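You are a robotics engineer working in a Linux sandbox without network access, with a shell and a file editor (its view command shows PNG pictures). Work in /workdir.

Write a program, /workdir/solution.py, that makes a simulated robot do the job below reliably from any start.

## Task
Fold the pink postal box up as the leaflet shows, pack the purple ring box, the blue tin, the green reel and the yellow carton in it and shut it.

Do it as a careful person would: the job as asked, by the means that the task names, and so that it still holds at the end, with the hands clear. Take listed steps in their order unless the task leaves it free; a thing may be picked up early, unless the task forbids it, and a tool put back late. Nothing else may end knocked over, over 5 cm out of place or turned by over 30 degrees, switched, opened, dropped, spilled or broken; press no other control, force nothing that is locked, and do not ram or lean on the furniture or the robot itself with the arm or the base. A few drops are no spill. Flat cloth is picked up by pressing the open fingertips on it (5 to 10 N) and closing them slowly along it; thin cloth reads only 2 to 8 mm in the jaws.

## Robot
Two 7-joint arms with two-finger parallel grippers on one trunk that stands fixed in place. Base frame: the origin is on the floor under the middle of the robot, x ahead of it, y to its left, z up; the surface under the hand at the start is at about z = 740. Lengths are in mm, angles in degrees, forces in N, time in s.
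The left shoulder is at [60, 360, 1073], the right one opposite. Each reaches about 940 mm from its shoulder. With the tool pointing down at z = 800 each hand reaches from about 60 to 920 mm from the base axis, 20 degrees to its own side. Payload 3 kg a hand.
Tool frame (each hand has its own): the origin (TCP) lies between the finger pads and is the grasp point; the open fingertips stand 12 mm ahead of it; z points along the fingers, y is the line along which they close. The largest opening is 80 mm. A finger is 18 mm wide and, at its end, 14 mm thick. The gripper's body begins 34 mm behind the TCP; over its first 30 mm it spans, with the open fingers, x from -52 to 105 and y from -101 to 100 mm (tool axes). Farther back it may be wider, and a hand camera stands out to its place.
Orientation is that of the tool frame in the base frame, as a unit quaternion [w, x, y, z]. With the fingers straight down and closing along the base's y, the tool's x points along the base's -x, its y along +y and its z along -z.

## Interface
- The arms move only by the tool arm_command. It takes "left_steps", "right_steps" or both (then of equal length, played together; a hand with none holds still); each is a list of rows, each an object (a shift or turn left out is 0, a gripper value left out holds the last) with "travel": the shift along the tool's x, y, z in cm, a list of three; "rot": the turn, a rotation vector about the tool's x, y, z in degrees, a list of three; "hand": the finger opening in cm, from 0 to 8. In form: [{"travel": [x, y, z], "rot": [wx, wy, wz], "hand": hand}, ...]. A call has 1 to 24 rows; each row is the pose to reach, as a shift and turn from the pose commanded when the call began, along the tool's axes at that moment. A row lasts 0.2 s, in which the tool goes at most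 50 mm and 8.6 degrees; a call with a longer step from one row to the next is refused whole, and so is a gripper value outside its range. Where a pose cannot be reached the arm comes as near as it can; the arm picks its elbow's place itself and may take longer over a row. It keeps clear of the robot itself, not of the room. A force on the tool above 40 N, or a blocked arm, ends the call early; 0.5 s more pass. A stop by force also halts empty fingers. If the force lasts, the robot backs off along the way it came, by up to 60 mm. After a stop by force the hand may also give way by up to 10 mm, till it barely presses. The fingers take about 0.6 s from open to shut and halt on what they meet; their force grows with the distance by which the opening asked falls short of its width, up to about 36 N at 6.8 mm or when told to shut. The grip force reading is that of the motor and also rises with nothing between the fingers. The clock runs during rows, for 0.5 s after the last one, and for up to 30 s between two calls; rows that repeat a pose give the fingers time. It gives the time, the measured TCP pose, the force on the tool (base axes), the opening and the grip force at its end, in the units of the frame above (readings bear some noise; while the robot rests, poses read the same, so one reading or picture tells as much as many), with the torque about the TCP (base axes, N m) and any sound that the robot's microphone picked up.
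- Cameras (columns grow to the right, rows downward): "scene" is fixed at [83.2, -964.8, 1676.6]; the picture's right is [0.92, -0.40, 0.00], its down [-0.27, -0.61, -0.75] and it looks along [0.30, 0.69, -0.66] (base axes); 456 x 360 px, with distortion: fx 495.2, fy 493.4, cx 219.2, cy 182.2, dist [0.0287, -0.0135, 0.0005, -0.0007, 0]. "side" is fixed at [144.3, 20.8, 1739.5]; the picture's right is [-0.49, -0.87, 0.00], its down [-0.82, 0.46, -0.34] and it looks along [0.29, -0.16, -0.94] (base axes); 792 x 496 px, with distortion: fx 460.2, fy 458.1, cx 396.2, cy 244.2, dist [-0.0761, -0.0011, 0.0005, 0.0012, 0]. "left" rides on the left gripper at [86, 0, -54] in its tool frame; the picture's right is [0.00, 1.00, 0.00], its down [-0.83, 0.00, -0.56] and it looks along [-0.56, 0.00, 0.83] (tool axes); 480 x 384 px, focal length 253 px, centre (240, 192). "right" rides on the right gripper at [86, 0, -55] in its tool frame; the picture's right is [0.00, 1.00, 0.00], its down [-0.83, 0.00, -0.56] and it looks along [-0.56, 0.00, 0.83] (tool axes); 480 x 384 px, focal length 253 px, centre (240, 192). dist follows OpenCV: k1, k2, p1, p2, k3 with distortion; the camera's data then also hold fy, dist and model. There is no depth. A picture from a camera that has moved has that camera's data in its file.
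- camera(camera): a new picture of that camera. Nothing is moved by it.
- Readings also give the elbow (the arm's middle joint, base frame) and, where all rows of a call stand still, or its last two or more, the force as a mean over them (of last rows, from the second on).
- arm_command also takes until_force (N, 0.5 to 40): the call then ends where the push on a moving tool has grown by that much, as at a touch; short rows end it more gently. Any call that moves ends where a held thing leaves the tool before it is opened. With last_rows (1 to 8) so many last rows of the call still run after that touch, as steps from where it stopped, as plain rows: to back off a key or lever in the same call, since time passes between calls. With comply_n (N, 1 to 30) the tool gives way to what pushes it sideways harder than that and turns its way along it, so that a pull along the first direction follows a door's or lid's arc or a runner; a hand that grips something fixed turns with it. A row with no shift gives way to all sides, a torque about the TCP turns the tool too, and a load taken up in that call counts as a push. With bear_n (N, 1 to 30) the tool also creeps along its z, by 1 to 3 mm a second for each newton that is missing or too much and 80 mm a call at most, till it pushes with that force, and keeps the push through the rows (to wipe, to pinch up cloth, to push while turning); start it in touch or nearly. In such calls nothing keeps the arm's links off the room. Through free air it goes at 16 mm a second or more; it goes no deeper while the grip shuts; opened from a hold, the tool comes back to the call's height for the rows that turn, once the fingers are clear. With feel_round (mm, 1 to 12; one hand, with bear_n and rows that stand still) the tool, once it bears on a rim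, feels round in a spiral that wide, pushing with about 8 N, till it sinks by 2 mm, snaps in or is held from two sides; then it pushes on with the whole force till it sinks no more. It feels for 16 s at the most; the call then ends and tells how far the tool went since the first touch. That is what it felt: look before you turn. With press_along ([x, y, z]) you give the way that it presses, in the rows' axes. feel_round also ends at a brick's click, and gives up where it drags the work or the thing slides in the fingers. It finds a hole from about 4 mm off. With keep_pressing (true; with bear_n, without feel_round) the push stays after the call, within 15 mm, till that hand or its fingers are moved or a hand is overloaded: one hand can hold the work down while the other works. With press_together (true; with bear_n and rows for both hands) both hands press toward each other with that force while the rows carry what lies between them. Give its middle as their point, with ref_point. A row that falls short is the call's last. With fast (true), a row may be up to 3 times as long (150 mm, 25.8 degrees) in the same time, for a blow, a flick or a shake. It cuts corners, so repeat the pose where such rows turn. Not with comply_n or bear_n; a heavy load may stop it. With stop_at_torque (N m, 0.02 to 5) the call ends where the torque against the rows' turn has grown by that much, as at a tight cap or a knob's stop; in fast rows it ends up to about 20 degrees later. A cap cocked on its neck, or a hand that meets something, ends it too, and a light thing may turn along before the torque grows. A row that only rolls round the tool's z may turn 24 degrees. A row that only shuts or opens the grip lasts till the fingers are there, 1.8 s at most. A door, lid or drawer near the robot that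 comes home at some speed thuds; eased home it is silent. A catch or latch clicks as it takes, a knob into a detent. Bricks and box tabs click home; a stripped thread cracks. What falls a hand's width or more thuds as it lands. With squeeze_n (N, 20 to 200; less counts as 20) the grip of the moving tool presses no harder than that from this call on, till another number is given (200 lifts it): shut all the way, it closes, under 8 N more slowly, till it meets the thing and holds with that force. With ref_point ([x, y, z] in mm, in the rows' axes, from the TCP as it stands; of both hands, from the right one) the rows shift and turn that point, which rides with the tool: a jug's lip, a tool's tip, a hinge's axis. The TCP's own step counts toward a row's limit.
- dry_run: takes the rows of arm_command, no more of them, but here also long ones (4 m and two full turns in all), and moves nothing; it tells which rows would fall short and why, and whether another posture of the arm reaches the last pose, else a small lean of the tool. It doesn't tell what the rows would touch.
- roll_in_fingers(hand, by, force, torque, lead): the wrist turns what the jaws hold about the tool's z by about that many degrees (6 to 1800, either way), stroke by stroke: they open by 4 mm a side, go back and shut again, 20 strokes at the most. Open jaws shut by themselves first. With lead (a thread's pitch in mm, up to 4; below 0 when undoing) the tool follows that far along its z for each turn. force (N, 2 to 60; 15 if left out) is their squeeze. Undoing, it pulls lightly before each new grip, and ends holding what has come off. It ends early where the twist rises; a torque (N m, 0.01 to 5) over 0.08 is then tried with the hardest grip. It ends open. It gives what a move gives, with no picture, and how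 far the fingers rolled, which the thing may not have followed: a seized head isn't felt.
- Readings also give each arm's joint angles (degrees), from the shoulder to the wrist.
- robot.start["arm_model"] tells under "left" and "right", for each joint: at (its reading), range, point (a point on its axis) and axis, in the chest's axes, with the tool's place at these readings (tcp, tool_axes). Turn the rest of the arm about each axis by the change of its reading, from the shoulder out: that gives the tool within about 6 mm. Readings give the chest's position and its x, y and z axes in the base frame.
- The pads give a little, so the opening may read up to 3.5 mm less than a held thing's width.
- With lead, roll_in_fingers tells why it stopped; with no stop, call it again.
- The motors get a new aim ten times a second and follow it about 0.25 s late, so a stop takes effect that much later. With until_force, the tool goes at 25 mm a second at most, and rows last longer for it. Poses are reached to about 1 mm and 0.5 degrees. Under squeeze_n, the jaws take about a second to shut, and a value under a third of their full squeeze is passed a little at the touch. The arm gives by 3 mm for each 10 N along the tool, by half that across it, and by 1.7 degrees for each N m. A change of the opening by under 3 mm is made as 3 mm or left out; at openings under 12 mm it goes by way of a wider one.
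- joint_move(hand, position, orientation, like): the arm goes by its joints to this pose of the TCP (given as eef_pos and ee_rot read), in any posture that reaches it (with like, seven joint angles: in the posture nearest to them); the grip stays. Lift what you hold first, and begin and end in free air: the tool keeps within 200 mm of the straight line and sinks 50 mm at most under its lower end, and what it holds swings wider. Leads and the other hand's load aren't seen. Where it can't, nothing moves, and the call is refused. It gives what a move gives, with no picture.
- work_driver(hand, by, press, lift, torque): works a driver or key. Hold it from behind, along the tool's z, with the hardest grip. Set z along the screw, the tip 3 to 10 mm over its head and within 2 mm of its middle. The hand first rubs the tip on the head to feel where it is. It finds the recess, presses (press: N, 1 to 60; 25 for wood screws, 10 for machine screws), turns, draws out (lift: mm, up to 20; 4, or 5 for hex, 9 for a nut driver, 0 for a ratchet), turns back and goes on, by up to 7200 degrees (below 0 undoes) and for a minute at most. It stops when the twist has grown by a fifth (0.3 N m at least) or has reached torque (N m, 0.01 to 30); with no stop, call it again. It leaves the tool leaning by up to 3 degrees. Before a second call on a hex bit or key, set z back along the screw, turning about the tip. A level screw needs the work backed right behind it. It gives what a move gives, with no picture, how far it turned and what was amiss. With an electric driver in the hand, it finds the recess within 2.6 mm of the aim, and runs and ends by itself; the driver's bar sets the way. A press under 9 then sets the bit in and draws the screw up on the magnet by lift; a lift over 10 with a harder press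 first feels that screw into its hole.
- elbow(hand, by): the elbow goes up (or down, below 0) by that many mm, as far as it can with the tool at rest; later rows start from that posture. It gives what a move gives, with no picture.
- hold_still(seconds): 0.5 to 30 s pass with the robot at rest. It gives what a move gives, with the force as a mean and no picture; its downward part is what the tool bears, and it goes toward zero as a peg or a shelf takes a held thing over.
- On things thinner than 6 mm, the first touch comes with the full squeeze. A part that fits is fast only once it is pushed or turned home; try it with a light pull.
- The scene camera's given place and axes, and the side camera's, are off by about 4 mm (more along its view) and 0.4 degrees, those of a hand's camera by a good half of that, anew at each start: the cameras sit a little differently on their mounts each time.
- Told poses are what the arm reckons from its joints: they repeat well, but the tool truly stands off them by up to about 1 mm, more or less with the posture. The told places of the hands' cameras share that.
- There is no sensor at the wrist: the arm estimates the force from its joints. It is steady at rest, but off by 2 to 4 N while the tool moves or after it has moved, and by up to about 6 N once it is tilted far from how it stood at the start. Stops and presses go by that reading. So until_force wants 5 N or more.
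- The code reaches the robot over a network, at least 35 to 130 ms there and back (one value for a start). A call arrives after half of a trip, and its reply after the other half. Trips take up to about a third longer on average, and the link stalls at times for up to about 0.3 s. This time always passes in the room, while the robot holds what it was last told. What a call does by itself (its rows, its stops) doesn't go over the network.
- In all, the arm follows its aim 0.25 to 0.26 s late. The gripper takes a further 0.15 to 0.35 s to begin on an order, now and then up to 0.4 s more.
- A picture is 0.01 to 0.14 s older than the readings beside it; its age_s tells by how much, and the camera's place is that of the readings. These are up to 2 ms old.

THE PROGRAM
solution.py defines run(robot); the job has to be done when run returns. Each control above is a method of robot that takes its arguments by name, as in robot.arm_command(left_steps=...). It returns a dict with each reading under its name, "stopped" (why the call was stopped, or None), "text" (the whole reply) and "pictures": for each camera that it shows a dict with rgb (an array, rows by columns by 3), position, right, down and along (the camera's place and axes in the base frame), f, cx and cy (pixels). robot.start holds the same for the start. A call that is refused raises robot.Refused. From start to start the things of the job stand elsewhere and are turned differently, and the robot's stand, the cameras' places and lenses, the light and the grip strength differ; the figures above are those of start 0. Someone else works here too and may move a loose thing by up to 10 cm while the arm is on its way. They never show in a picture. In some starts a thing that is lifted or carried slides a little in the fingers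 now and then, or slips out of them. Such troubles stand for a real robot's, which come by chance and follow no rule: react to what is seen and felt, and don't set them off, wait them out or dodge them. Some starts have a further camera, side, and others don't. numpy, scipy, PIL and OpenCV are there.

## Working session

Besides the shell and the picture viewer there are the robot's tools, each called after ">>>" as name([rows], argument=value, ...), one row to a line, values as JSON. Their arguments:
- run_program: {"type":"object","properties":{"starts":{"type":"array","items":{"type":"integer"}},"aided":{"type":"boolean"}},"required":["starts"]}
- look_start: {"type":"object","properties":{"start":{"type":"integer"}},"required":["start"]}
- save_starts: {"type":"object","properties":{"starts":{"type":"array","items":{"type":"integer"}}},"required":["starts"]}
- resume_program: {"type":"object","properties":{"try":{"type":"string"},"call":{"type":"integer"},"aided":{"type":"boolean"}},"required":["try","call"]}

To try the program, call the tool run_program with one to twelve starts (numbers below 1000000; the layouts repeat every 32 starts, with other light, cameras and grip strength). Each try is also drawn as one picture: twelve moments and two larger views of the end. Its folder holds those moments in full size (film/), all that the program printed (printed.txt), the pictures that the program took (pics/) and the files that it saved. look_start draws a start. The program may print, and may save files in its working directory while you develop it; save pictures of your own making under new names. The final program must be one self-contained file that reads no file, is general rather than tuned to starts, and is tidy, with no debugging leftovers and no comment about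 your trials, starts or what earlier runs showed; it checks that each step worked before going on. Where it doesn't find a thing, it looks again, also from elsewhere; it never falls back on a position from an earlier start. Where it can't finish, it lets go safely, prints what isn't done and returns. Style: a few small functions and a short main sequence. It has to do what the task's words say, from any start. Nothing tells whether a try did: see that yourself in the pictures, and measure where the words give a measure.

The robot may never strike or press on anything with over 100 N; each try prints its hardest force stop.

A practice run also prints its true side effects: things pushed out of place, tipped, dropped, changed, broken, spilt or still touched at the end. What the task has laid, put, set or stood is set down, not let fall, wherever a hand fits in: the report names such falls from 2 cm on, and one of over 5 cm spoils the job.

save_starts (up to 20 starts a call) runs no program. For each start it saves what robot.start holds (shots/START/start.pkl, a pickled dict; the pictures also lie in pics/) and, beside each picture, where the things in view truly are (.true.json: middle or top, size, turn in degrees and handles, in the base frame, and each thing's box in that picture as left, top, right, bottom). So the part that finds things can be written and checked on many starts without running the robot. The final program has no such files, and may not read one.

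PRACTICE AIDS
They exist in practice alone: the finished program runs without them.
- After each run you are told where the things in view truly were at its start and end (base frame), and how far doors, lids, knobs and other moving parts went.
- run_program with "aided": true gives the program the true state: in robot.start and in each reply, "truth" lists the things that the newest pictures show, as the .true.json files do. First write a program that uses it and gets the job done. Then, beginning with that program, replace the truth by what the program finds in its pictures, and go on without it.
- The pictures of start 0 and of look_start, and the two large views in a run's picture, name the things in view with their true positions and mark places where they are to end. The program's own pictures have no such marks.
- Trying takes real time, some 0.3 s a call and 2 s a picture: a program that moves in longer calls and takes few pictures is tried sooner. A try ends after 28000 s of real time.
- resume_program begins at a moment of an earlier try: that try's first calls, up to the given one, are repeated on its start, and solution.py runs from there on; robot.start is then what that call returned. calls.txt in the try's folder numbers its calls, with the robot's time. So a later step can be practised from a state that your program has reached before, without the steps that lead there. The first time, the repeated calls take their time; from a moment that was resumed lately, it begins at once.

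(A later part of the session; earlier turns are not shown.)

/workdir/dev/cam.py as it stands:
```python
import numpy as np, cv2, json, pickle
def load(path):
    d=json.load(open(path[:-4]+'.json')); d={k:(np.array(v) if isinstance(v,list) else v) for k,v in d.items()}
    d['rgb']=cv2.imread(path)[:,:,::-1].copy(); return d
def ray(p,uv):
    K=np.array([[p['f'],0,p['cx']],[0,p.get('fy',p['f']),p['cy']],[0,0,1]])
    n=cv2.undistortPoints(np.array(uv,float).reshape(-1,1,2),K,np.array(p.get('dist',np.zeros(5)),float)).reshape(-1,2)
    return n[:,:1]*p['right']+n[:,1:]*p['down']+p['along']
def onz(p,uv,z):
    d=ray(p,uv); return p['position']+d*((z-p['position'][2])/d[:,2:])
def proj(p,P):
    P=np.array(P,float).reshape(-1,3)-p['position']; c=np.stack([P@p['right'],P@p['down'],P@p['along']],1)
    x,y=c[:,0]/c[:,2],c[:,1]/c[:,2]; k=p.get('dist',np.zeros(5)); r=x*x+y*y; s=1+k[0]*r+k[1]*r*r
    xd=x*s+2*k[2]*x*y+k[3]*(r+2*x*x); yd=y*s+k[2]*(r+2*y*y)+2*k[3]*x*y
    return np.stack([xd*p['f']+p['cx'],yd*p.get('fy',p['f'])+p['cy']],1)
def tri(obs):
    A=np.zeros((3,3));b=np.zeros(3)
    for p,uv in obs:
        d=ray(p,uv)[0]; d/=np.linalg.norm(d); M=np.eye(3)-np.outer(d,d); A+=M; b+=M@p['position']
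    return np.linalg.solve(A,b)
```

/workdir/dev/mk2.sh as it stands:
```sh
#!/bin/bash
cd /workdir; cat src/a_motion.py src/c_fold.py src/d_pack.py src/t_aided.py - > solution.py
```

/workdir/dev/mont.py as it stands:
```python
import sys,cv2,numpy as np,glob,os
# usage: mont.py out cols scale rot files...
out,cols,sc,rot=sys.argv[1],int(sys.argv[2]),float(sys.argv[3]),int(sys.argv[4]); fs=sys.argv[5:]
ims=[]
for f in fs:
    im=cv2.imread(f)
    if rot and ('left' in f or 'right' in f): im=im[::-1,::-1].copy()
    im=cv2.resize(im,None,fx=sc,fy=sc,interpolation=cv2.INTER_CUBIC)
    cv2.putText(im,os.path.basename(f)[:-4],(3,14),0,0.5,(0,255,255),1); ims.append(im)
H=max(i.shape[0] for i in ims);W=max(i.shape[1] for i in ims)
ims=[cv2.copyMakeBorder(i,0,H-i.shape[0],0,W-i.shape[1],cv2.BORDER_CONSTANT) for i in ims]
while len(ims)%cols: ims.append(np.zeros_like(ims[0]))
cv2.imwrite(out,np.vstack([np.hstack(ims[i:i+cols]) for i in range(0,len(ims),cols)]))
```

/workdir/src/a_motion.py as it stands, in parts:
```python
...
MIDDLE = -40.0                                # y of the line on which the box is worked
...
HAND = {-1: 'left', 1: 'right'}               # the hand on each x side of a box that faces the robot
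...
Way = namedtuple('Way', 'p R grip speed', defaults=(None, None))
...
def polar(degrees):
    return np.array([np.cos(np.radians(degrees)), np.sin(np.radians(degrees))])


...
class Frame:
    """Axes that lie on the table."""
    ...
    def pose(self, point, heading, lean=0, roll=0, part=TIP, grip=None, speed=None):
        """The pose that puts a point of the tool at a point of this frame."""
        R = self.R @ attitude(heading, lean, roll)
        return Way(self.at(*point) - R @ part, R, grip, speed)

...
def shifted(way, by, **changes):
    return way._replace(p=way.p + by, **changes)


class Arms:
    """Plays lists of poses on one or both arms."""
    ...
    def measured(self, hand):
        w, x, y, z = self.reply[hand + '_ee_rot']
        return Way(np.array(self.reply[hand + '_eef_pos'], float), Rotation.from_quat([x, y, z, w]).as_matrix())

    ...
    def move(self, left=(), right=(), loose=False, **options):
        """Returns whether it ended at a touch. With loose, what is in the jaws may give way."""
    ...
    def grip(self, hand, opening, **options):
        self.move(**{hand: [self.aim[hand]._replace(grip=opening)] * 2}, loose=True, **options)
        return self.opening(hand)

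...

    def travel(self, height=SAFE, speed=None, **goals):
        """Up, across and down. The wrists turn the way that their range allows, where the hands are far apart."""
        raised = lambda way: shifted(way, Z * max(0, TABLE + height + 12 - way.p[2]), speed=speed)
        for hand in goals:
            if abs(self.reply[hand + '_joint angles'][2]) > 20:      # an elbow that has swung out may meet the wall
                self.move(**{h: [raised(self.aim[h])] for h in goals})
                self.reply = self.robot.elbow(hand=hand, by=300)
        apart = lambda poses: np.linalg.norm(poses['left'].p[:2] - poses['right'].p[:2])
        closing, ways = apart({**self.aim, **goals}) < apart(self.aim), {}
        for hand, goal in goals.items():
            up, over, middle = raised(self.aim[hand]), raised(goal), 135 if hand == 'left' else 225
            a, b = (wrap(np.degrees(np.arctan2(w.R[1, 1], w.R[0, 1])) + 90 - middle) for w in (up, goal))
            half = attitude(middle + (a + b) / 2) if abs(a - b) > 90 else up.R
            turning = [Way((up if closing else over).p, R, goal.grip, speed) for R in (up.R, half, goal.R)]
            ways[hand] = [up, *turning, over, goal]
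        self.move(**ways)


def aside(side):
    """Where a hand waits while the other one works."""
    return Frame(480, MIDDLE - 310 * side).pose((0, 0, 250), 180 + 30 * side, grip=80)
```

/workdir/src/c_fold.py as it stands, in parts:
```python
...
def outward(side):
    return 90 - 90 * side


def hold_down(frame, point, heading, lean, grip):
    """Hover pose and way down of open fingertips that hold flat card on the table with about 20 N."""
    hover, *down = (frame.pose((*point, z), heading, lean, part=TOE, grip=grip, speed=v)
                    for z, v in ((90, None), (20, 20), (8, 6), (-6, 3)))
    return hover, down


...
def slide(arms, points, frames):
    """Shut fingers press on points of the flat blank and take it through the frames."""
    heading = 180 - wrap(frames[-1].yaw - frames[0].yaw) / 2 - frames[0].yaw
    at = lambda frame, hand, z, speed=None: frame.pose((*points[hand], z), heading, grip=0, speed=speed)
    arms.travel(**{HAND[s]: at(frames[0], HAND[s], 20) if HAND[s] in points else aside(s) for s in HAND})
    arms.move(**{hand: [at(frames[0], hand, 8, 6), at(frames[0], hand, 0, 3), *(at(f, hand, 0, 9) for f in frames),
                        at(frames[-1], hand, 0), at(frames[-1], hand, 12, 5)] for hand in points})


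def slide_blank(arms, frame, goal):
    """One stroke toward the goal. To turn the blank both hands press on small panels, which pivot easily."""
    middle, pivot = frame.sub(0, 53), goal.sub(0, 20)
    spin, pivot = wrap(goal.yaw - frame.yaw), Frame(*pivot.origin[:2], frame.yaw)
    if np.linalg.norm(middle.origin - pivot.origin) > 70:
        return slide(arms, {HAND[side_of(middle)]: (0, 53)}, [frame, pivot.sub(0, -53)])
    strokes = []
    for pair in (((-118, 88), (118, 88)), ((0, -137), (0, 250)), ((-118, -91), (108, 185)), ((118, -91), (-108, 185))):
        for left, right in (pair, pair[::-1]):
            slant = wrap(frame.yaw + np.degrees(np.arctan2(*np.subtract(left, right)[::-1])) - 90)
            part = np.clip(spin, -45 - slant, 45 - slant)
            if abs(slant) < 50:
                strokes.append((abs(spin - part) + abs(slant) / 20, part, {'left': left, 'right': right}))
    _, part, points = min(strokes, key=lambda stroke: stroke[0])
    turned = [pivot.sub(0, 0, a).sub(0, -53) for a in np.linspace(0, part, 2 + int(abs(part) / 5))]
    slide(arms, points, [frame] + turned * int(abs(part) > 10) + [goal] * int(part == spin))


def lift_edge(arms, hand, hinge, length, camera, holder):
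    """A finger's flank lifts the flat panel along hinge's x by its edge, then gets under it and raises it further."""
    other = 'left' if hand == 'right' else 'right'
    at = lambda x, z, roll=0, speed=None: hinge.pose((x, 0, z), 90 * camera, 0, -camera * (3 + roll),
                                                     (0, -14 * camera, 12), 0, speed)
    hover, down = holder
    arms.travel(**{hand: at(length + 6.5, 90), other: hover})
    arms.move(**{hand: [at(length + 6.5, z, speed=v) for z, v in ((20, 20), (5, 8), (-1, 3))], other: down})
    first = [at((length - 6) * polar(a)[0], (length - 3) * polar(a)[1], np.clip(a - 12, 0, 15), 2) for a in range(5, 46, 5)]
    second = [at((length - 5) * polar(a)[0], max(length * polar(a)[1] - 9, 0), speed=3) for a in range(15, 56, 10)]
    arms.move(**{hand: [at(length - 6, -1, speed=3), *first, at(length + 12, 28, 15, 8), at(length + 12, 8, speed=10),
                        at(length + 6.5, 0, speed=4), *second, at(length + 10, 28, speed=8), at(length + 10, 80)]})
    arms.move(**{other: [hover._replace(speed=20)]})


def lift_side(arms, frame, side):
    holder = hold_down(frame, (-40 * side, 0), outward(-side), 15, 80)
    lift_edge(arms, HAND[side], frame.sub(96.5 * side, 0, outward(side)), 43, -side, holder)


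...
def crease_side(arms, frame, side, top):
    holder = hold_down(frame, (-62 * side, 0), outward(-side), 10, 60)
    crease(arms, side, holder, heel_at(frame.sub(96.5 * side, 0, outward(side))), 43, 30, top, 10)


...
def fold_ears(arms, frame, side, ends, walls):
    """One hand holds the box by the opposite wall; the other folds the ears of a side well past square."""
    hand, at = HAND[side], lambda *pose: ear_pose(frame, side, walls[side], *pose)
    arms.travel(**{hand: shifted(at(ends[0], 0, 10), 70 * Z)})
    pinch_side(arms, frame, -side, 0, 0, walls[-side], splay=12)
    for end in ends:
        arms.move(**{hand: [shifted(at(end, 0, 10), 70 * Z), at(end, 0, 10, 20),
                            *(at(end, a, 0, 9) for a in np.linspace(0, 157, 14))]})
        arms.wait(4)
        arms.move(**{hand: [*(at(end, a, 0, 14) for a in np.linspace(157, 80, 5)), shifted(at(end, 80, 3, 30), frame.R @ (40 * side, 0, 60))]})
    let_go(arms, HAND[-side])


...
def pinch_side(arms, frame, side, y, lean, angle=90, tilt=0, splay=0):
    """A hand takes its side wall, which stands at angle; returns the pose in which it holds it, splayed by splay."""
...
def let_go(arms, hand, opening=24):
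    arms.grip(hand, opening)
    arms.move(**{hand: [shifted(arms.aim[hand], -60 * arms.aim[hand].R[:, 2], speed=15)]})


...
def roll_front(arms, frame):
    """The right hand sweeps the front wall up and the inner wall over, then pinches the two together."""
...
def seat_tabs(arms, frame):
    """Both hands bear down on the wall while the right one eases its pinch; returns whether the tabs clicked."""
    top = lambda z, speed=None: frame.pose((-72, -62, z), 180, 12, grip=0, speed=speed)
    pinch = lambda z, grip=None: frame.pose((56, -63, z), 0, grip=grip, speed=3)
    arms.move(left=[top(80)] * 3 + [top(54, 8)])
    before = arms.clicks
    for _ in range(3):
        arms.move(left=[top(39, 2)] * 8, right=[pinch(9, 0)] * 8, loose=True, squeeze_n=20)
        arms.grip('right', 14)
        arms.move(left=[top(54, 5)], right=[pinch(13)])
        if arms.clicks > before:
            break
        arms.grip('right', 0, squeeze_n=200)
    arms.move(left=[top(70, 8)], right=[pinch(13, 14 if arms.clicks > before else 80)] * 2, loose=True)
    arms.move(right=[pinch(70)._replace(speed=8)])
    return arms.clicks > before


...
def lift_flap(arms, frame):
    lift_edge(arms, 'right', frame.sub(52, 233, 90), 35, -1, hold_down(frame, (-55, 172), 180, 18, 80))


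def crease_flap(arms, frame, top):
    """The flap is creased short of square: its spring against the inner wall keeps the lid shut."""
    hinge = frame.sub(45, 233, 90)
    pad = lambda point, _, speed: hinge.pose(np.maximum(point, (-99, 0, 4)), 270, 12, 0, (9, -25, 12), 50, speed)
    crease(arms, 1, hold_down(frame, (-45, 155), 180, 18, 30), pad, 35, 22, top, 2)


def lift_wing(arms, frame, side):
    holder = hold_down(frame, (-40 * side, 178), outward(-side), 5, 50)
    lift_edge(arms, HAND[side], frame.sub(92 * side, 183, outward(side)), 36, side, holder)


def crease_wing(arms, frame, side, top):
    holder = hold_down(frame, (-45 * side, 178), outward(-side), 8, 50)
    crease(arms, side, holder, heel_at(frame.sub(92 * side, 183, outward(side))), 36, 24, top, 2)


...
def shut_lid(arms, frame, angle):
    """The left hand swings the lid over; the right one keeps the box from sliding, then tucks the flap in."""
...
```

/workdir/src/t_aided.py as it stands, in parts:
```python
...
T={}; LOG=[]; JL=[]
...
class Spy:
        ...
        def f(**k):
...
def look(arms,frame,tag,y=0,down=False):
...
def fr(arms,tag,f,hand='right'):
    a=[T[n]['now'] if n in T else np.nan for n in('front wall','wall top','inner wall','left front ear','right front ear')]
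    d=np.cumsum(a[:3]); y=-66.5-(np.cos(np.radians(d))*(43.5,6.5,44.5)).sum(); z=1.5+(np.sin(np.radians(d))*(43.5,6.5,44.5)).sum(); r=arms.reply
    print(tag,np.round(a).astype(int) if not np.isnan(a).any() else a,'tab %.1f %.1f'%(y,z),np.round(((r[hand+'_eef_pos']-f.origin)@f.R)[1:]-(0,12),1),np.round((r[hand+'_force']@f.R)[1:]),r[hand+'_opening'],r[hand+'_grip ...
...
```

```bash
cd /workdir && python - <<'E'
import pickle
L=pickle.load(open('runs/080_start27/looks.pkl','rb'))
for tag,n,N in L:
    if tag in('square','front'): print(tag,n,{k:(v.get('centre'),v.get('yaw'),v.get('now')) for k,v in N.items() if k in('box','front wall','inner wall','wall top','left front ear','right front ear')})
E
cat >> src/t_aided.py <<'E'
def here(arms):
    arms.robot.camera(camera='scene'); arms.robot.camera(camera='left'); arms.robot.camera(camera='right')
    return Frame(*T['box']['centre'][:2],T['box']['yaw'])
E
dev/mk2.sh <<'E'
def run(robot):
    arms=Arms(Spy(robot)); here(arms); f=Frame(575.2,-38.3,-90.8); frame=f
    print(T['box'])
    fr(arms,'s',f)
    astride = lambda outer, inner, z: frame.pose((56, (outer + inner) / 2, z), 0, grip=inner - outer, speed=3)
    for p in ((-73, -23, 46), (-70, -25, 34), (-68, -31, 22), (-68, -38, 15),(-68, -44, 11), (-68, -51, 11), (-68, -58, 11)):
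        arms.move(right=[astride(*p)], loose=True); fr(arms,str(p),f)
    for _ in range(2):
        arms.grip('right', 0, squeeze_n=200); fr(arms,'shut',f)
    here(arms)
E
```

```text
square 130 {'box': ([575.0, -38.0, 742.0], -91.0, None), 'left front ear': ([512.0, 38.0, 768.0], None, 88.6), 'front wall': ([486.0, -36.0, 742.0], None, 0.0), 'wall top': ([462.0, -36.0, 742.0], None, -0.0), 'right front ear': ([509.0, -111.0, 768.0], None, 87.9)}
front 161 {'box': ([573.0, -39.0, 742.0], -91.0, None), 'left front ear': ([510.0, 37.0, 768.0], None, 87.6), 'front wall': ([493.0, -38.0, 759.0], None, 52.0), 'wall top': ([480.0, -38.0, 779.0], None, 39.1), 'inner wall': ([500.0, -38.0, 790.0], None, 66.7), 'right front ear': ([508.0, -112.0, 768.0], None, 87.5)}
```

>>> resume_program(try="080_start27", call=140, aided=true)

```text
start 27: the program ran to its end; ended at 405 s after 17 calls; force stops 0; side effects: postal front is still touched; postal inner is still touched; postal left side is still touched; picture: runs/081_start27/film.png
truly, at the start (base frame, mm): pink postal box middle [584.0, 134.0, 741.0], turned -101.0 degrees; purple ring box middle [779.0, 333.0, 755.0], turned -43.0 degrees; pink postal box inside top [586.0, 134.0, 743.0], turned -101.0 degrees; blue tin middle [560.0, 361.0, 751.0], turned 158.0 degrees; green reel middle [574.0, -98.0, 750.0], turned 113.0 degrees; yellow carton middle [801.0, -105.0, 751.0], turned 117.0 degrees; pink postal box left front ear middle [518.0, 267.0, 741.0], turned to -0.0 degrees (shut 90.0, open 0.0); pink postal box left side middle [606.0, 250.0, 741.0], turned to 0.0 degrees (shut 90.0, open 0.0); pink postal box right back ear middle [648.0, 2.0, 741.0], turned to 0.0 degrees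 (shut 90.0, open 0.0); pink postal box front wall middle [497.0, 151.0, 741.0], turned to -0.0 degrees (shut 90.0, open 0.0); pink postal box wall top middle [473.0, 156.0, 741.0], turned to -0.0 degrees (shut 90.0, open 0.0); pink postal box inner wall middle [449.0, 160.0, 741.0], turned to 0.0 degrees (shut 90.0, open 0.0); pink postal box right lid wing middle [734.0, -5.0, 741.0], turned to 0.0 degrees (shut 90.0, open 0.0); pink postal box right side middle [562.0, 18.0, 741.0], turned to 0.0 degrees (shut 90.0, open 0.0); pink postal box left back ear middle [692.0, 233.0, 741.0], turned to 0.0 degrees (shut 90.0, open 0.0); pink postal box right front ear middle [473.0, 35.0, 741.0], turned to -0.0 degrees (shut 90.0, open 0.0)
truly, at the end (base frame, mm): pink postal box middle [575.0, -39.0, 742.0], turned -90.0 degrees; purple ring box middle [779.0, 333.0, 755.0], turned -43.0 degrees; pink postal box inside top [577.0, -39.0, 743.0], turned -90.0 degrees; blue tin middle [560.0, 361.0, 751.0], turned 158.0 degrees; green reel middle [570.0, -365.0, 750.0], turned 105.0 degrees; yellow carton middle [669.0, -425.0, 751.0], turned 90.0 degrees; pink postal box right front ear middle [511.0, -108.0, 764.0], turned to 89.6 degrees (shut 90.0, open 0.0); pink postal box left side middle [576.0, 58.0, 763.0], turned to 89.7 degrees (shut 90.0, open 0.0); pink postal box left back ear middle [640.0, 33.0, 763.0], turned to 87.7 degrees (shut 90.0, open 0.0); pink postal box front wall middle [509.0, -38.0, 763.0], turned to 90.0 degrees (shut 90.0, open 0.0); pink postal box inner wall middle [515.0, -38.0, 766.0], turned to 109.9 degrees (shut 90.0, open 0.0); pink postal box wall top middle [512.0, -38.0, 786.0], turned to 70.2 degrees (shut 90.0, open 0.0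); pink postal box right side middle [574.0, -136.0, 763.0], turned to 88.1 degrees (shut 90.0, open 0.0); pink postal box left front ear middle [512.0, 31.0, 763.0], turned to 89.6 degrees (shut 90.0, open 0.0); pink postal box back wall middle [663.0, -39.0, 742.0], turned to -0.0 degrees (shut 90.0, open 0.0); pink postal box right back ear middle [639.0, -112.0, 764.0], turned to 87.6 degrees (shut 90.0, open 0.0)
truly, parts that move: pink postal box left front ear turns from 90 (shut) to 0 (open) degrees: -0 at the start, -0 to 153 on the way, 89.6 at the end; pink postal box left side turns from 90 (shut) to 0 (open) degrees: 0 at the start, 0 to 131.1 on the way, 89.7 at the end; pink postal box right back ear turns from 90 (shut) to 0 (open) degrees: 0 at the start, 0 to 152.5 on the way, 87.6 at the end; pink postal box front wall turns from 90 (shut) to 0 (open) degrees: -0 at the start, -0 to 91.7 on the way, 90 at the end; pink postal box wall top turns from 90 (shut) to 0 (open) degrees: -0 at the start, -0 to 75.5 on the way, 70.2 at the end; pink postal box inner wall turns from 90 (shut) to 0 (open) degrees: 0 at the start, 0 to 109.9 on the way, 109.9 at the end; pink postal box right lid wing turns from 90 (shut) to 0 (open) degrees: 0 at the start, 0 to 0.1 on the way, 0.1 at the end; pink postal box right side turns from 90 (shut) to 0 (open) degrees: 0 at the start, 0 to 132.3 on the way, 88.1 at the end
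{'name': 'pink postal box', 'centre': [581.0, -40.0, 742.0], 'size': [193.0, 133.0, 3.0], 'yaw': -87.0, 'tilt': 0, 'foot_top_z': [740.0, 743.0], 'n': 3}
s [ 92  54  26 114 100] tab -15.9 55.4 [-60.   53.7] [-9.  8.] 43.2 0.0
(-73, -23, 46) [ 92  59  34 110 101] tab -15.3 44.8 [-46.3  47.4] [-6. 10.] 49.7 0.1
(-70, -25, 34) [91 59 56 96 95] tab -20.2 28.9 [-45.3  33.5] [0. 5.] 44.6 0.0
(-68, -31, 22) [91 63 71 91 94] tab -28.3 16.9 [-47.9  21.6] [-2.  6.] 37.4 1.8
(-68, -38, 15) [90 70 76 90 93] tab -35.7 9.9 [-51.1  14.4] [-2.  6.] 31.7 2.2
 #8 stopped in row 2 (right hand): the held thing left the tool; the commanded pose is now the measured one
(-68, -44, 11) [89 75 85 90 90] tab -45.3 5.1 [-55.8  11.4] [-0.  3.] 22.3 2.8
 #10 stopped in row 2 (right hand): the held thing left the tool; the commanded pose is now the measured one
(-68, -51, 11) [89 76 94 90 90] tab -52.1 3.2 [-59.8  11.4] [2. 1.] 16.2 3.7
(-68, -58, 11) [ 90  70 108  90  90] tab -58.7 2.8 [-62.6  11.6] [-0.  2.] 10.4 6.2
shut [ 90  70 110  90  90] tab -60.5 2.7 [-63.1  11.4] [-1.  2.] 9.4 41.9
shut [ 90  70 110  90  90] tab -60.5 2.7 [-63.   11.4] [-1.  2.] 9.4 42.0
```

```bash
cd /workdir && dev/mk2.sh <<'E'
def run(robot):
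    arms=Arms(Spy(robot)); here(arms); f=Frame(575.0,-38.6,-90.6); frame=f
    def P(t): fr(arms,t,f); print('     L',np.round((arms.reply['left_eef_pos']-f.origin)@f.R-(0,0,12),1),np.round(arms.reply['left_force']@f.R))
    P('s')
    top = lambda z, speed=None: frame.pose((-72, -62, z), 180, 12, grip=0, speed=speed)
    pinch = lambda z, grip=None: frame.pose((56, -63, z), 0, grip=grip, speed=3)
    arms.move(left=[top(39, 2)] * 8, right=[pinch(9, 0)] * 8, loose=True, squeeze_n=20); P('press')
    arms.move(left=[top(36, 2)] * 3); P('36')
    arms.move(right=[pinch(5, 0)] * 3); P('r5')
    arms.grip('right', 14); P('open')
    here(arms)
E
```

```text
(no output)
```

>>> resume_program(try="080_start27", call=146, aided=true)

```text
start 27: the program ran to its end; ended at 413 s after 10 calls; force stops 0; side effects: postal roll is still touched; picture: runs/082_start27/film.png
truly, at the start (base frame, mm): pink postal box middle [584.0, 134.0, 741.0], turned -101.0 degrees; purple ring box middle [779.0, 333.0, 755.0], turned -43.0 degrees; pink postal box inside top [586.0, 134.0, 743.0], turned -101.0 degrees; blue tin middle [560.0, 361.0, 751.0], turned 158.0 degrees; green reel middle [574.0, -98.0, 750.0], turned 113.0 degrees; yellow carton middle [801.0, -105.0, 751.0], turned 117.0 degrees; pink postal box left front ear middle [518.0, 267.0, 741.0], turned to -0.0 degrees (shut 90.0, open 0.0); pink postal box left side middle [606.0, 250.0, 741.0], turned to 0.0 degrees (shut 90.0, open 0.0); pink postal box right back ear middle [648.0, 2.0, 741.0], turned to 0.0 degrees (shut 90.0, open 0.0); pink postal box front wall middle [497.0, 151.0, 741.0], turned to -0.0 degrees (shut 90.0, open 0.0); pink postal box wall top middle [473.0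, 156.0, 741.0], turned to -0.0 degrees (shut 90.0, open 0.0); pink postal box inner wall middle [449.0, 160.0, 741.0], turned to 0.0 degrees (shut 90.0, open 0.0); pink postal box right lid wing middle [734.0, -5.0, 741.0], turned to 0.0 degrees (shut 90.0, open 0.0); pink postal box right side middle [562.0, 18.0, 741.0], turned to 0.0 degrees (shut 90.0, open 0.0); pink postal box left back ear middle [692.0, 233.0, 741.0], turned to 0.0 degrees (shut 90.0, open 0.0); pink postal box right front ear middle [473.0, 35.0, 741.0], turned to -0.0 degrees (shut 90.0, open 0.0)
truly, at the end (base frame, mm): pink postal box middle [576.0, -39.0, 741.0], turned -91.0 degrees; purple ring box middle [779.0, 333.0, 755.0], turned -43.0 degrees; pink postal box inside top [578.0, -39.0, 743.0], turned -91.0 degrees; blue tin middle [560.0, 361.0, 751.0], turned 158.0 degrees; green reel middle [570.0, -365.0, 750.0], turned 105.0 degrees; yellow carton middle [669.0, -425.0, 751.0], turned 90.0 degrees; pink postal box right front ear middle [512.0, -109.0, 764.0], turned to 90.1 degrees (shut 90.0, open 0.0); pink postal box front wall middle [509.0, -39.0, 763.0], turned to 90.7 degrees (shut 90.0, open 0.0); pink postal box inner wall middle [517.0, -39.0, 764.0], turned to 95.1 degrees (shut 90.0, open 0.0); pink postal box wall top middle [513.0, -39.0, 785.0], turned to 83.9 degrees (shut 90.0, open 0.0); pink postal box left side middle [577.0, 57.0, 763.0], turned to 89.5 degrees (shut 90.0, open 0.0); pink postal box right side middle [575.0, -136.0, 763.0], turned to 88.9 degrees (shut 90.0, open 0.0); pink postal box right back ear middle [639.0, -113.0, 763.0], turned to 87.7 degrees (shut 90.0, open 0.0); pink postal box left back ear middle [641.0, 32.0, 763.0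], turned to 87.7 degrees (shut 90.0, open 0.0); pink postal box back wall middle [664.0, -41.0, 741.0], turned to -0.0 degrees (shut 90.0, open 0.0); pink postal box lid middle [747.0, -42.0, 742.0], turned to 0.0 degrees (shut 90.0, open 0.0)
truly, parts that move: pink postal box left front ear turns from 90 (shut) to 0 (open) degrees: -0 at the start, -0 to 114.8 on the way, 90.4 at the end; pink postal box left side turns from 90 (shut) to 0 (open) degrees: 0 at the start, 0 to 89.6 on the way, 89.5 at the end; pink postal box right back ear turns from 90 (shut) to 0 (open) degrees: 0 at the start, 0 to 87.8 on the way, 87.7 at the end; pink postal box front wall turns from 90 (shut) to 0 (open) degrees: -0 at the start, -0 to 91.7 on the way, 90.7 at the end; pink postal box wall top turns from 90 (shut) to 0 (open) degrees: -0 at the start, -0 to 83.9 on the way, 83.9 at the end; pink postal box inner wall turns from 90 (shut) to 0 (open) degrees: 0 at the start, 0 to 112.4 on the way, 95.1 at the end; pink postal box right lid wing turns from 90 (shut) to 0 (open) degrees: 0 at the start, 0 to 0 on the way, 0 at the end; pink postal box right side turns from 90 (shut) to 0 (open) degrees: 0 at the start, 0 to 88.9 on the way, 88.9 at the end
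s [ 90  68 112  90  90] tab -60.4 3.0 [-62.8  12.6] [-0.  7.] 9.0 41.0
     L [-74.5 -62.7  55.1] [ 1. -0.  1.]
press [ 91  70 110  90  90] tab -60.4 2.6 [-62.7  12.2] [ 0. 11.] 9.4 22.0
     L [-74.3 -61.4  49. ] [-3. -7. 23.]
36 [ 91  78 102  90  90] tab -60.4 1.7 [-62.8  11.4] [2. 9.] 9.4 21.8
     L [-74.1 -61.   48.1] [-3. -7. 27.]
 #6 heard: click, click
r5 [ 91  80 100  90  90] tab -60.5 1.5 [-62.8  11.1] [ 0. 18.] 9.4 22.4
     L [-74.1 -60.9  47.9] [-3. -6. 26.]
open [91 84 95 90 90] tab -59.3 1.1 [-62.7  11.3] [-0.  2.] 14.4 0.1
     L [-74.  -60.5  47.6] [-2. -5. 26.]
```

```bash
cd /workdir && cat > dev/fk.py <<'E'
import pickle,numpy as np
from scipy.spatial.transform import Rotation as Ro
S=pickle.load(open('/workdir/shots/0/start.pkl','rb'))
def fk(hand,q):
    m=S['arm_model'][hand]; P=np.array(m['point']+[m['tcp']],float); A=np.array(m['axis'],float); T=np.array(m['tool_axes'],float)
    for i in range(7):
        R=Ro.from_rotvec(A[i]*np.radians(q[i]-m['at'][i])).as_matrix()
        P[i+1:]=P[i]+(P[i+1:]-P[i])@R.T; A[i+1:]=A[i+1:]@R.T; T=T@R.T
    return P+(0,0,1073),A,T
E
cat > dev/stage.py <<'E'
import sys; sys.path.insert(0,'dev')
from fk import *
for d in sys.argv[1:]:
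    J=pickle.load(open(d+'/joints.pkl','rb')); L=pickle.load(open(d+'/looks.pkl','rb')); a=0; out=[]
    for tag,n,_ in L:
        j=[x for x in J if a<x[0]<=n]; a=n
        if not j or tag.startswith(('hover','put','surv')): continue
        w=min(np.linalg.norm(fk('left',x[3])[0][4]-fk('right',x[6])[0][4]) for x in j)
        out.append('%s L%d R%d w%d j3 %d/%d'%(tag,max(x[4][1] for x in j),min(x[7][1] for x in j),w,max(abs(x[3][2]) for x in j),max(abs(x[6][2]) for x in j)))
    print(d); print('\n'.join(' | '.join('%-36s'%o for o in out[i:i+4]) for i in range(0,len(out),4)))
E
python dev/stage.py runs/080_start21 runs/080_start27 runs/080_start13
```

```text
runs/080_start21
start L327 R-358 w387 j3 6/5         | parked L333 R-366 w392 j3 9/0        | slid L343 R-331 w318 j3 21/20        | slid L343 R-335 w320 j3 21/21       
lift side L345 R-329 w244 j3 21/28   | lift side L345 R-354 w240 j3 13/40   | side L345 R-323 w255 j3 15/29        | side L345 R-340 w253 j3 14/30       
ears L328 R-319 w235 j3 45/29        | ears L329 R-335 w246 j3 14/42        | square L328 R-331 w372 j3 15/20      | front L336 R-338 w256 j3 15/41      
back L336 R-316 w373 j3 49/32        | lift flap L326 R-328 w260 j3 22/32   | flap L324 R-337 w250 j3 22/31        | lift wing L323 R-320 w239 j3 22/31  
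lift wing L323 R-336 w237 j3 21/31   | wing L323 R-322 w274 j3 21/31        | wing L323 R-354 w277 j3 21/32        | stood L424 R-316 w375 j3 44/33      
ring box L393 R-335 w398 j3 26/21    | tin L393 R-335 w396 j3 27/22         | reel L408 R-320 w393 j3 29/39        | carton L405 R-376 w409 j3 28/14     
turned L388 R-371 w334 j3 34/6       | shut L385 R-351 w242 j3 26/15       
runs/080_start27
start L343 R-268 w370 j3 4/2         | parked L345 R-271 w370 j3 4/0        | slid L306 R-371 w374 j3 7/6          | slid L304 R-327 w291 j3 5/5         
lift side L324 R-330 w237 j3 28/8    | lift side L324 R-331 w263 j3 33/13   | side L314 R-330 w245 j3 11/5         | side L316 R-330 w254 j3 14/1        
ears L315 R-330 w241 j3 32/6         | ears L315 R-328 w254 j3 17/37        | square L314 R-328 w329 j3 12/14      | front L315 R-388 w243 j3 20/16      
back L345 R-374 w381 j3 49/8         | lift flap L320 R-340 w243 j3 26/10   | flap L321 R-334 w250 j3 23/25        | lift wing L348 R-334 w234 j3 39/25  
lift wing L315 R-411 w235 j3 14/49   | wing L320 R-334 w265 j3 26/20        | wing L317 R-342 w261 j3 16/26        | stood L332 R-334 w379 j3 22/26      
ring box L328 R-324 w379 j3 4/28     | tin L330 R-323 w379 j3 12/29         | reel L328 R-331 w381 j3 5/18         | carton L329 R-347 w386 j3 2/0       
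turned L370 R-367 w329 j3 20/4      
runs/080_start13
start L245 R-343 w362 j3 9/4         | parked L285 R-342 w375 j3 20/4       | slid L334 R-342 w374 j3 20/8         | slid L334 R-319 w370 j3 31/41       
slid L335 R-273 w362 j3 32/81        | slid L337 R-297 w273 j3 33/57        | lift side L451 R-307 w228 j3 72/21   | lift side L325 R-320 w252 j3 30/22  
side L313 R-320 w246 j3 16/4         | side L315 R-319 w254 j3 18/2         | ears L305 R-320 w252 j3 23/7        
```

```bash
cd /workdir && python - <<'E'
s=open('src/a_motion.py').read()
old=s[s.index("        for hand in goals:\n            if abs(self.reply"):s.index("        apart = lambda poses")]
new='''        for hand in goals:
            if abs(self.reply[hand + '_joint angles'][2]) > 20:
                self.move(**{h: [raised(self.aim[h])] for h in goals})
                self.straighten(hand)
'''
s=s.replace(old,new)
s=s.replace('''    def travel(self,''','''    def straighten(self, hand):
        """Brings back an elbow that has swung to the side, where it may meet the wall or the other arm."""
        j = self.reply[hand + '_joint angles']
        like = [j[0] + j[2], j[1] * polar(j[2])[0], 0, j[3], 0, j[5], j[6]]
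        self.reply = self.robot.joint_move(hand=hand, position=self.reply[hand + '_eef_pos'],
                                           orientation=self.reply[hand + '_ee_rot'], like=like)
        self.aim[hand] = self.measured(hand)

    def travel(self,''')
open('src/a_motion.py','w').write(s)
s=open('src/c_fold.py').read()
s=s.replace("arms.move(left=[top(39, 2)] * 8, right=[pinch(9, 0)] * 8, loose=True, squeeze_n=20)","arms.move(left=[top(depth, 2)] * 4, right=[pinch(3, 0)] * 4, loose=True, squeeze_n=20)")
s=s.replace("    before = arms.clicks\n    for _ in range(3):","    before = arms.clicks\n    for depth in (35, 32, 30):")
s=s.replace("arms.travel(**{hand: shifted(at(ends[0], 0, 10), 70 * Z)})","over = lambda end: shifted(at(end, 0, 10), frame.R @ (22 * side, 0, 70))\n    arms.travel(**{hand: over(ends[0])})")
s=s.replace("[shifted(at(end, 0, 10), 70 * Z), at(end, 0, 10, 20),","[over(end), at(end, 0, 10, 20),")
open('src/c_fold.py','w').write(s)
E
dev/mk2.sh <<'E'
def run(robot):
    arms=Arms(Spy(robot)); f=here(arms)
    def J(t): r=arms.reply; print(t,r['time'],np.round(r['left_joint angles']),r['left_elbow'][1],np.round(r['right_joint angles']),r['right_elbow'][1],r['right_eef_pos'])
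    J('s'); arms.straighten('right'); J('r'); print(arms.reply['text'][:300]); arms.straighten('left'); J('l')
    f,A,_=look(arms,f,'x',53)
    at=lambda s,dx,z,v=None: f.pose((118*s,88+dx,z),270,grip=0,speed=v)
    arms.travel(**{HAND[s]:at(s,0,20) for s in HAND})
    arms.move(**{HAND[s]:[at(s,0,8,6),at(s,0,3,3)] for s in HAND})
    F=lambda t:print(t,arms.reply['time'],arms.reply['left_force'],arms.reply['right_force'],arms.reply['left_eef_pos'],arms.reply['right_eef_pos'])
    F('touch')
    arms.move(**{HAND[s]:[at(s,0,3)]*5+[at(s,40,3,9)] for s in HAND},bear_n=15); F('bear'); print(arms.reply['text'][-400:])
    arms.aim={h:arms.measured(h) for h in HAND.values()}
    f,A,_=look(arms,f,'x',53)
E
```

```text
(no output)
```

>>> resume_program(try="080_start0", call=79, aided=true)

```text
start 0: the program ran to its end; ended at 184 s after 14 calls; force stops 2, the hardest at 40 N; side effects: none; picture: runs/083_start0/film.png
truly, at the start (base frame, mm): pink postal box middle [536.0, 4.0, 741.0], turned 148.0 degrees; purple ring box middle [364.0, 81.0, 755.0], turned -113.0 degrees; pink postal box inside top [536.0, 2.0, 743.0], turned 148.0 degrees; blue tin middle [540.0, 237.0, 751.0], turned 20.0 degrees; green reel middle [667.0, -336.0, 750.0], turned 29.0 degrees; yellow carton middle [492.0, -375.0, 751.0], turned 89.0 degrees; pink postal box inner wall middle [608.0, 121.0, 741.0], turned to 0.0 degrees (shut 90.0, open 0.0); pink postal box wall top middle [596.0, 100.0, 741.0], turned to -0.0 degrees (shut 90.0, open 0.0); pink postal box front wall middle [583.0, 79.0, 741.0], turned to -0.0 degrees (shut 90.0, open 0.0); pink postal box right front ear middle [483.0, 143.0, 741.0], turned to -0.0 degrees (shut 90.0, open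 0.0); pink postal box left front ear middle [684.0, 19.0, 741.0], turned to -0.0 degrees (shut 90.0, open 0.0); pink postal box left lid wing middle [537.0, -201.0, 741.0], turned to 0.0 degrees (shut 90.0, open 0.0); pink postal box right side middle [436.0, 66.0, 741.0], turned to 0.0 degrees (shut 90.0, open 0.0); pink postal box lid flap middle [406.0, -209.0, 741.0], turned to 0.0 degrees (shut 90.0, open 0.0); pink postal box lid middle [447.0, -142.0, 741.0], turned to -0.0 degrees (shut 90.0, open 0.0); pink postal box left side middle [637.0, -58.0, 741.0], turned to 0.0 degrees (shut 90.0, open 0.0)
truly, at the end (base frame, mm): pink postal box middle [510.0, -39.0, 742.0], turned -92.0 degrees; purple ring box middle [371.0, 285.0, 755.0], turned -90.0 degrees; pink postal box inside top [512.0, -39.0, 743.0], turned -92.0 degrees; blue tin middle [571.0, 285.0, 751.0], turned 30.0 degrees; green reel middle [667.0, -336.0, 750.0], turned 29.0 degrees; yellow carton middle [492.0, -375.0, 751.0], turned 89.0 degrees; pink postal box right side middle [507.0, -157.0, 742.0], turned to -0.0 degrees (shut 90.0, open 0.0); pink postal box left side middle [513.0, 79.0, 742.0], turned to -0.0 degrees (shut 90.0, open 0.0); pink postal box left front ear middle [423.0, 82.0, 742.0], turned to 0.0 degrees (shut 90.0, open 0.0); pink postal box right front ear middle [416.0, -154.0, 742.0], turned to 0.0 degrees (shut 90.0, open 0.0); pink postal box right back ear middle [594.0, -159.0, 742.0], turned to 0.0 degrees (shut 90.0, open 0.0); pink postal box left back ear middle [601.0, 77.0, 742.0], turned to 0.0 degrees (shut 90.0, open 0.0); pink postal box front wall middle [422.0, -36.0, 742.0], turned to -0.0 degrees (shut 90.0, open 0.0); pink postal box wall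 top middle [397.0, -36.0, 742.0], turned to 0.1 degrees (shut 90.0, open 0.0); pink postal box inner wall middle [372.0, -35.0, 742.0], turned to 0.0 degrees (shut 90.0, open 0.0); pink postal box back wall middle [598.0, -41.0, 742.0], turned to 0.0 degrees (shut 90.0, open 0.0)
truly, parts that move: pink postal box inner wall turns from 90 (shut) to 0 (open) degrees: 0 at the start, 0 to 0 on the way, 0 at the end; pink postal box wall top turns from 90 (shut) to 0 (open) degrees: -0 at the start, -0 to 0.1 on the way, 0.1 at the end; pink postal box front wall turns from 90 (shut) to 0 (open) degrees: -0 at the start, -0 to -0 on the way, -0 at the end; pink postal box right front ear turns from 90 (shut) to 0 (open) degrees: -0 at the start, -0 to -0 on the way, 0 at the end; pink postal box left front ear turns from 90 (shut) to 0 (open) degrees: -0 at the start, -0 to -0 on the way, 0 at the end; pink postal box left lid wing turns from 90 (shut) to 0 (open) degrees: 0 at the start, 0 to 0.1 on the way, 0.1 at the end; pink postal box right side turns from 90 (shut) to 0 (open) degrees: 0 at the start, 0 to 0 on the way, -0 at the end; pink postal box lid flap turns from 90 (shut) to 0 (open) degrees: 0 at the start, 0 to 0 on the way, 0 at the end
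s 158.5 [ 37.  -5.  -6. 138.   2.  44. -41.] 335.8 [-97.  23. 118. 144. -23.  47. -31.] -453.0 [477.8, -185.1, 991.9]
r 163.7 [ 37.  -5.  -6. 138.   2.  44. -41.] 335.8 [ 35. -12. -13. 145.   1.  44. -48.] -366.0 [477.8, -185.4, 992.2]
time: 163.7
left_eef_pos: [478.0, 105.7, 992.2]
left_ee_rot: [0.029, 0.573, 0.819, -0.018]
left_force: [-0.5, -0.6, -0.1]
left_wrist_torque: [0.05, -0.08, 0.12]
left_opening: 79.6
left_gripper_force: 0.0
left_joint angles: [36.8, -5.3, -6.0, 138.3, 2.4, 43.9, -40.8]
left_elbow: [106.9, 335.8, 1395.0
l 164.6 [ 37.  -5.  -6. 138.   2.  44. -41.] 335.8 [ 35. -11. -13. 144.   1.  44. -49.] -366.0 [478.0, -185.1, 992.2]
#8 x 472 -38 -92 0 
touch 175.7 [-1.0, -0.1, 0.3] [0.7, -1.3, -1.7] [563.1, 77.8, 755.4] [555.7, -157.3, 754.8]
bear 178.4 [-6.5, 0.5, 12.2] [-7.7, -0.8, 15.7] [602.4, 75.6, 755.1] [595.6, -157.8, 754.4]
_gripper_force: 18.5
right_joint angles: [23.8, 36.4, -2.8, 119.7, 4.1, 24.0, 19.4]
right_elbow: [294.1, -261.1, 1278.0]
left joints allow a turn about the tool's z of: [270.0, -120.0]
right joints allow a turn about the tool's z of: [130.0, -270.0]
chest position: [-0.7, 0.2, 1073.1]
chest axes: [[1.0, 0.0, 0.0008], [0.0, 1.0, -0.0001], [-0.0008, 0.0001, 1.0]]
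stops so far: 2, the hardest at 40 N
#14 x 510 -39 -92 0
```

```bash
cd /workdir && python - <<'E'
import pickle
for j in pickle.load(open('runs/083_start0/joints.pkl','rb')): print(j[0],j[1],j[2],j[5])
E
```

```text
4 joint_move [478.0, 105.7, 992.2] [477.8, -185.4, 992.2]
5 joint_move [478.1, 105.8, 992.1] [478.0, -185.1, 992.2]
6 arm_command [474.2, 105.9, 992.0] [474.8, -185.2, 992.2]
9 arm_command [562.9, 78.4, 772.3] [556.1, -157.0, 772.2]
10 arm_command [563.1, 77.8, 755.4] [555.7, -157.3, 754.8]
11 arm_command [602.4, 75.6, 755.1] [595.6, -157.8, 754.4]
12 arm_command [475.9, 106.5, 986.1] [475.4, -186.1, 985.8]
```

```bash
cd /workdir && python - <<'E'
s=open('src/c_fold.py').read()
old=s[s.index("    arms.move(**{hand: [at(frames[0], hand, 8, 6)"):s.index("def slide_blank")]
new='''    arms.move(**{hand: [at(frames[0], hand, 8, 6), at(frames[0], hand, 1, 3)] for hand in points})
    arms.move(**{hand: [at(f, hand, 1, 9) for f in (frames[0], frames[0], *frames, frames[-1])] for hand in points}, bear_n=15)
    arms.move(**{hand: [at(frames[-1], hand, 30, 8)] for hand in points})
    arms.aim.update({hand: arms.measured(hand) for hand in points})


'''
s=s.replace(old,new)
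s=s.replace("np.clip(a - 12, 0, 15), 2)","np.clip(a - 12, 0, 9), 2)").replace("at(length + 12, 28, 15, 8)","at(length + 12, 28, 9, 8)")
s=s.replace("hold_down(frame, (-40 * side, 0), outward(-side), 15, 80)","hold_down(frame, (-50 * side, 0), outward(-side), 17, 80)")
s=s.replace("hold_down(frame, (-40 * side, 178), outward(-side), 5, 50)","hold_down(frame, (-50 * side, 178), outward(-side), 10, 50)")
open('src/c_fold.py','w').write(s)
E
cat > dev/fake.py <<'E'
import sys; sys.path.insert(0,'/workdir/dev')
from fk import *
from scipy.optimize import least_squares
exec(''.join(open('/workdir/src/%s.py'%n).read() for n in ('a_motion','c_fold','d_pack')))
def ik(hand,p,R,q0):
    def res(v):
        q=np.insert(v,2,0); P,A,T=fk(hand,q); return np.r_[P[-1]-p,200*Ro.from_matrix(T.T@R.T).as_rotvec()]
    r=least_squares(res,np.delete(q0,2),max_nfev=12); return np.insert(r.x,2,0),np.linalg.norm(r.fun)
class FA(Arms):
    def __init__(s):
        s.clicks=0; s.aim={HAND[k]:aside(k) for k in HAND}; s.q={h:np.array([10,10,0,130,0,50,0.]) for h in s.aim}; s.log=[]
        s.reply={h+'_joint angles':[0]*7 for h in s.aim}
    def measured(s,h): return s.aim[h]
    def opening(s,h): return 3
    def wait(s,t): pass
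    def move(s,left=(),right=(),**o):
        lists={h:w for h,w in (('left',left),('right',right)) if len(w)}
        for i in range(max(len(left),len(right))):
            for h,w in lists.items():
                s.aim[h]=Way(*w[min(i,len(w)-1)][:2]); s.q[h],e=ik(h,*s.aim[h][:2],s.q[h])
            W={h:fk(h,s.q[h])[0][4] for h in s.q}
            s.log.append((np.linalg.norm(W['left']-W['right']),min(s.q[h][5] for h in s.q),min(s.q[h][3] for h in s.q)))
def test(name,fn):
    a=FA(); fn(a); L=np.array(a.log[2:]); return '%s w%d j6 %d j4 %d'%(name,*L.min(0))
if __name__=='__main__':
  for edge in (300,450):
    f=Frame(edge+175,MIDDLE,-90); g=Frame(np.clip(500,edge+75,edge+120),MIDDLE,-90); h=Frame(max(edge+115,500),MIDDLE,0)
    print(edge,[test(*t) for t in [('liftL',lambda a:lift_side(a,f,-1)),('sideL',lambda a:crease_side(a,f,-1,134)),('earsL',lambda a:fold_ears(a,f,-1,(-1,1),{-1:78,1:78})),
      ('front',lambda a:(pinch_side(a,f,-1,25,15,78),roll_front(a,f),let_go(a,'left'),seat_tabs(a,f))),('liftflap',lambda a:lift_flap(a,g)),('flap',lambda a:crease_flap(a,g,128)),('liftwing',lambda a:lift_wing(a,g,-1)),('wing',lambda a:crease_wing(a,g,-1,172)),('shut',lambda a:shut_lid(a,h,36))]])
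E
time python dev/fake.py
```

```text
300 ['liftL w230 j6 14 j4 131', 'sideL w222 j6 11 j4 131', 'earsL w241 j6 -3 j4 109', 'front w227 j6 0 j4 116', 'liftflap w218 j6 22 j4 88', 'flap w193 j6 21 j4 98', 'liftwing w231 j6 22 j4 107', 'wing w216 j6 23 j4 108', 'shut w243 j6 24 j4 114']
450 ['liftL w243 j6 25 j4 103', 'sideL w230 j6 25 j4 103', 'earsL w253 j6 7 j4 68', 'front w228 j6 11 j4 79', 'liftflap w219 j6 34 j4 39', 'flap w209 j6 33 j4 65', 'liftwing w227 j6 35 j4 81', 'wing w212 j6 35 j4 81', 'shut w259 j6 29 j4 100']
real	0m5.064s
user	0m5.128s
sys	0m0.056s
```

```bash
cd /workdir && cat > dev/data.py <<'E'
import sys,glob,os,pickle,re; sys.path.insert(0,'/workdir/dev')
from cam import *
def looks(run):
    """[(tag,[pictures],truth,names)] of a run"""
    L=pickle.load(open(run+'/looks.pkl','rb'))
    files=sorted(f for f in glob.glob(run+'/pics/*.png') if re.search(r'/\d+_(left|right)\.png',f) and not os.path.basename(f).startswith('000'))
    out=[];i=0
    for tag,n,N in L:
        k=1 if tag.startswith(('hover','put')) else 2
        out.append((tag,files[i:i+k],N)); i+=k
    return out,len(files)-i
if __name__=='__main__':
    for r in sorted(glob.glob('runs/*/looks.pkl')):
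        o,rest=looks(os.path.dirname(r)); print(r[5:-10],len(o),rest,end=' | ')
E
python dev/data.py; python - <<'E'
import sys; sys.path.insert(0,'dev')
from data import *
o,_=looks('runs/080_start21')
print([(t,[os.path.basename(x)[:-4] for x in f]) for t,f,_ in o][:12])
pick={t:f for t,f,_ in o}
fs=[pick[t][k] for t,k in (('survey',0),('survey2',1),('slid',0),('lift side',1),('side',0),('ears',1),('front',0),('back',1),('flap',0),('wing',1),('carton',0),('shut',1))]
os.system('python dev/mont.py /tmp/m.png 4 0.9 0 '+' '.join(fs))
E
```

```text
046_start21 1 3 | 046_start22 9 6 | 048_start22 14 8 | 052_start22 2 0 | 053_start22 7 1 | 054_start22 1 1 | 055_start22 13 5 | 056_start0 14 0 | 056_start13 11 1 | 056_start16 39 1 | 056_start27 20 0 | 058_start16 1 3 | 060_start16 1 1 | 061_start0 9 0 | 061_start13 15 0 | 062_start13 4 1 | 064_start0 8 0 | 064_start13 10 1 | 064_start16 16 1 | 064_start21 11 1 | 066_start16 1 1 | 067_start16 3 1 | 068_start16 27 1 | 069_start16 2 1 | 072_start16 4 6 | 075_start16 1 5 | 076_start16 1 5 | 079_start16 1 5 | 080_start0 12 0 | 080_start13 17 0 | 080_start21 42 0 | 080_start27 39 0 | 083_start0 2 2 | [('survey', ['002_left', '003_right']), ('survey2', ['008_left', '009_right']), ('start', ['012_left', '013_right']), ('hover ring box', ['017_left']), ('put ring box', ['028_left']), ('hover tin', ['032_left']), ('put tin', ['044_left']), ('hover reel', ['048_right']), ('put reel', ['059_right']), ('parked', ['062_left', '063_right']), ('slid', ['071_left', '072_right']), ('slid', ['082_left', '083_right'])]
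```

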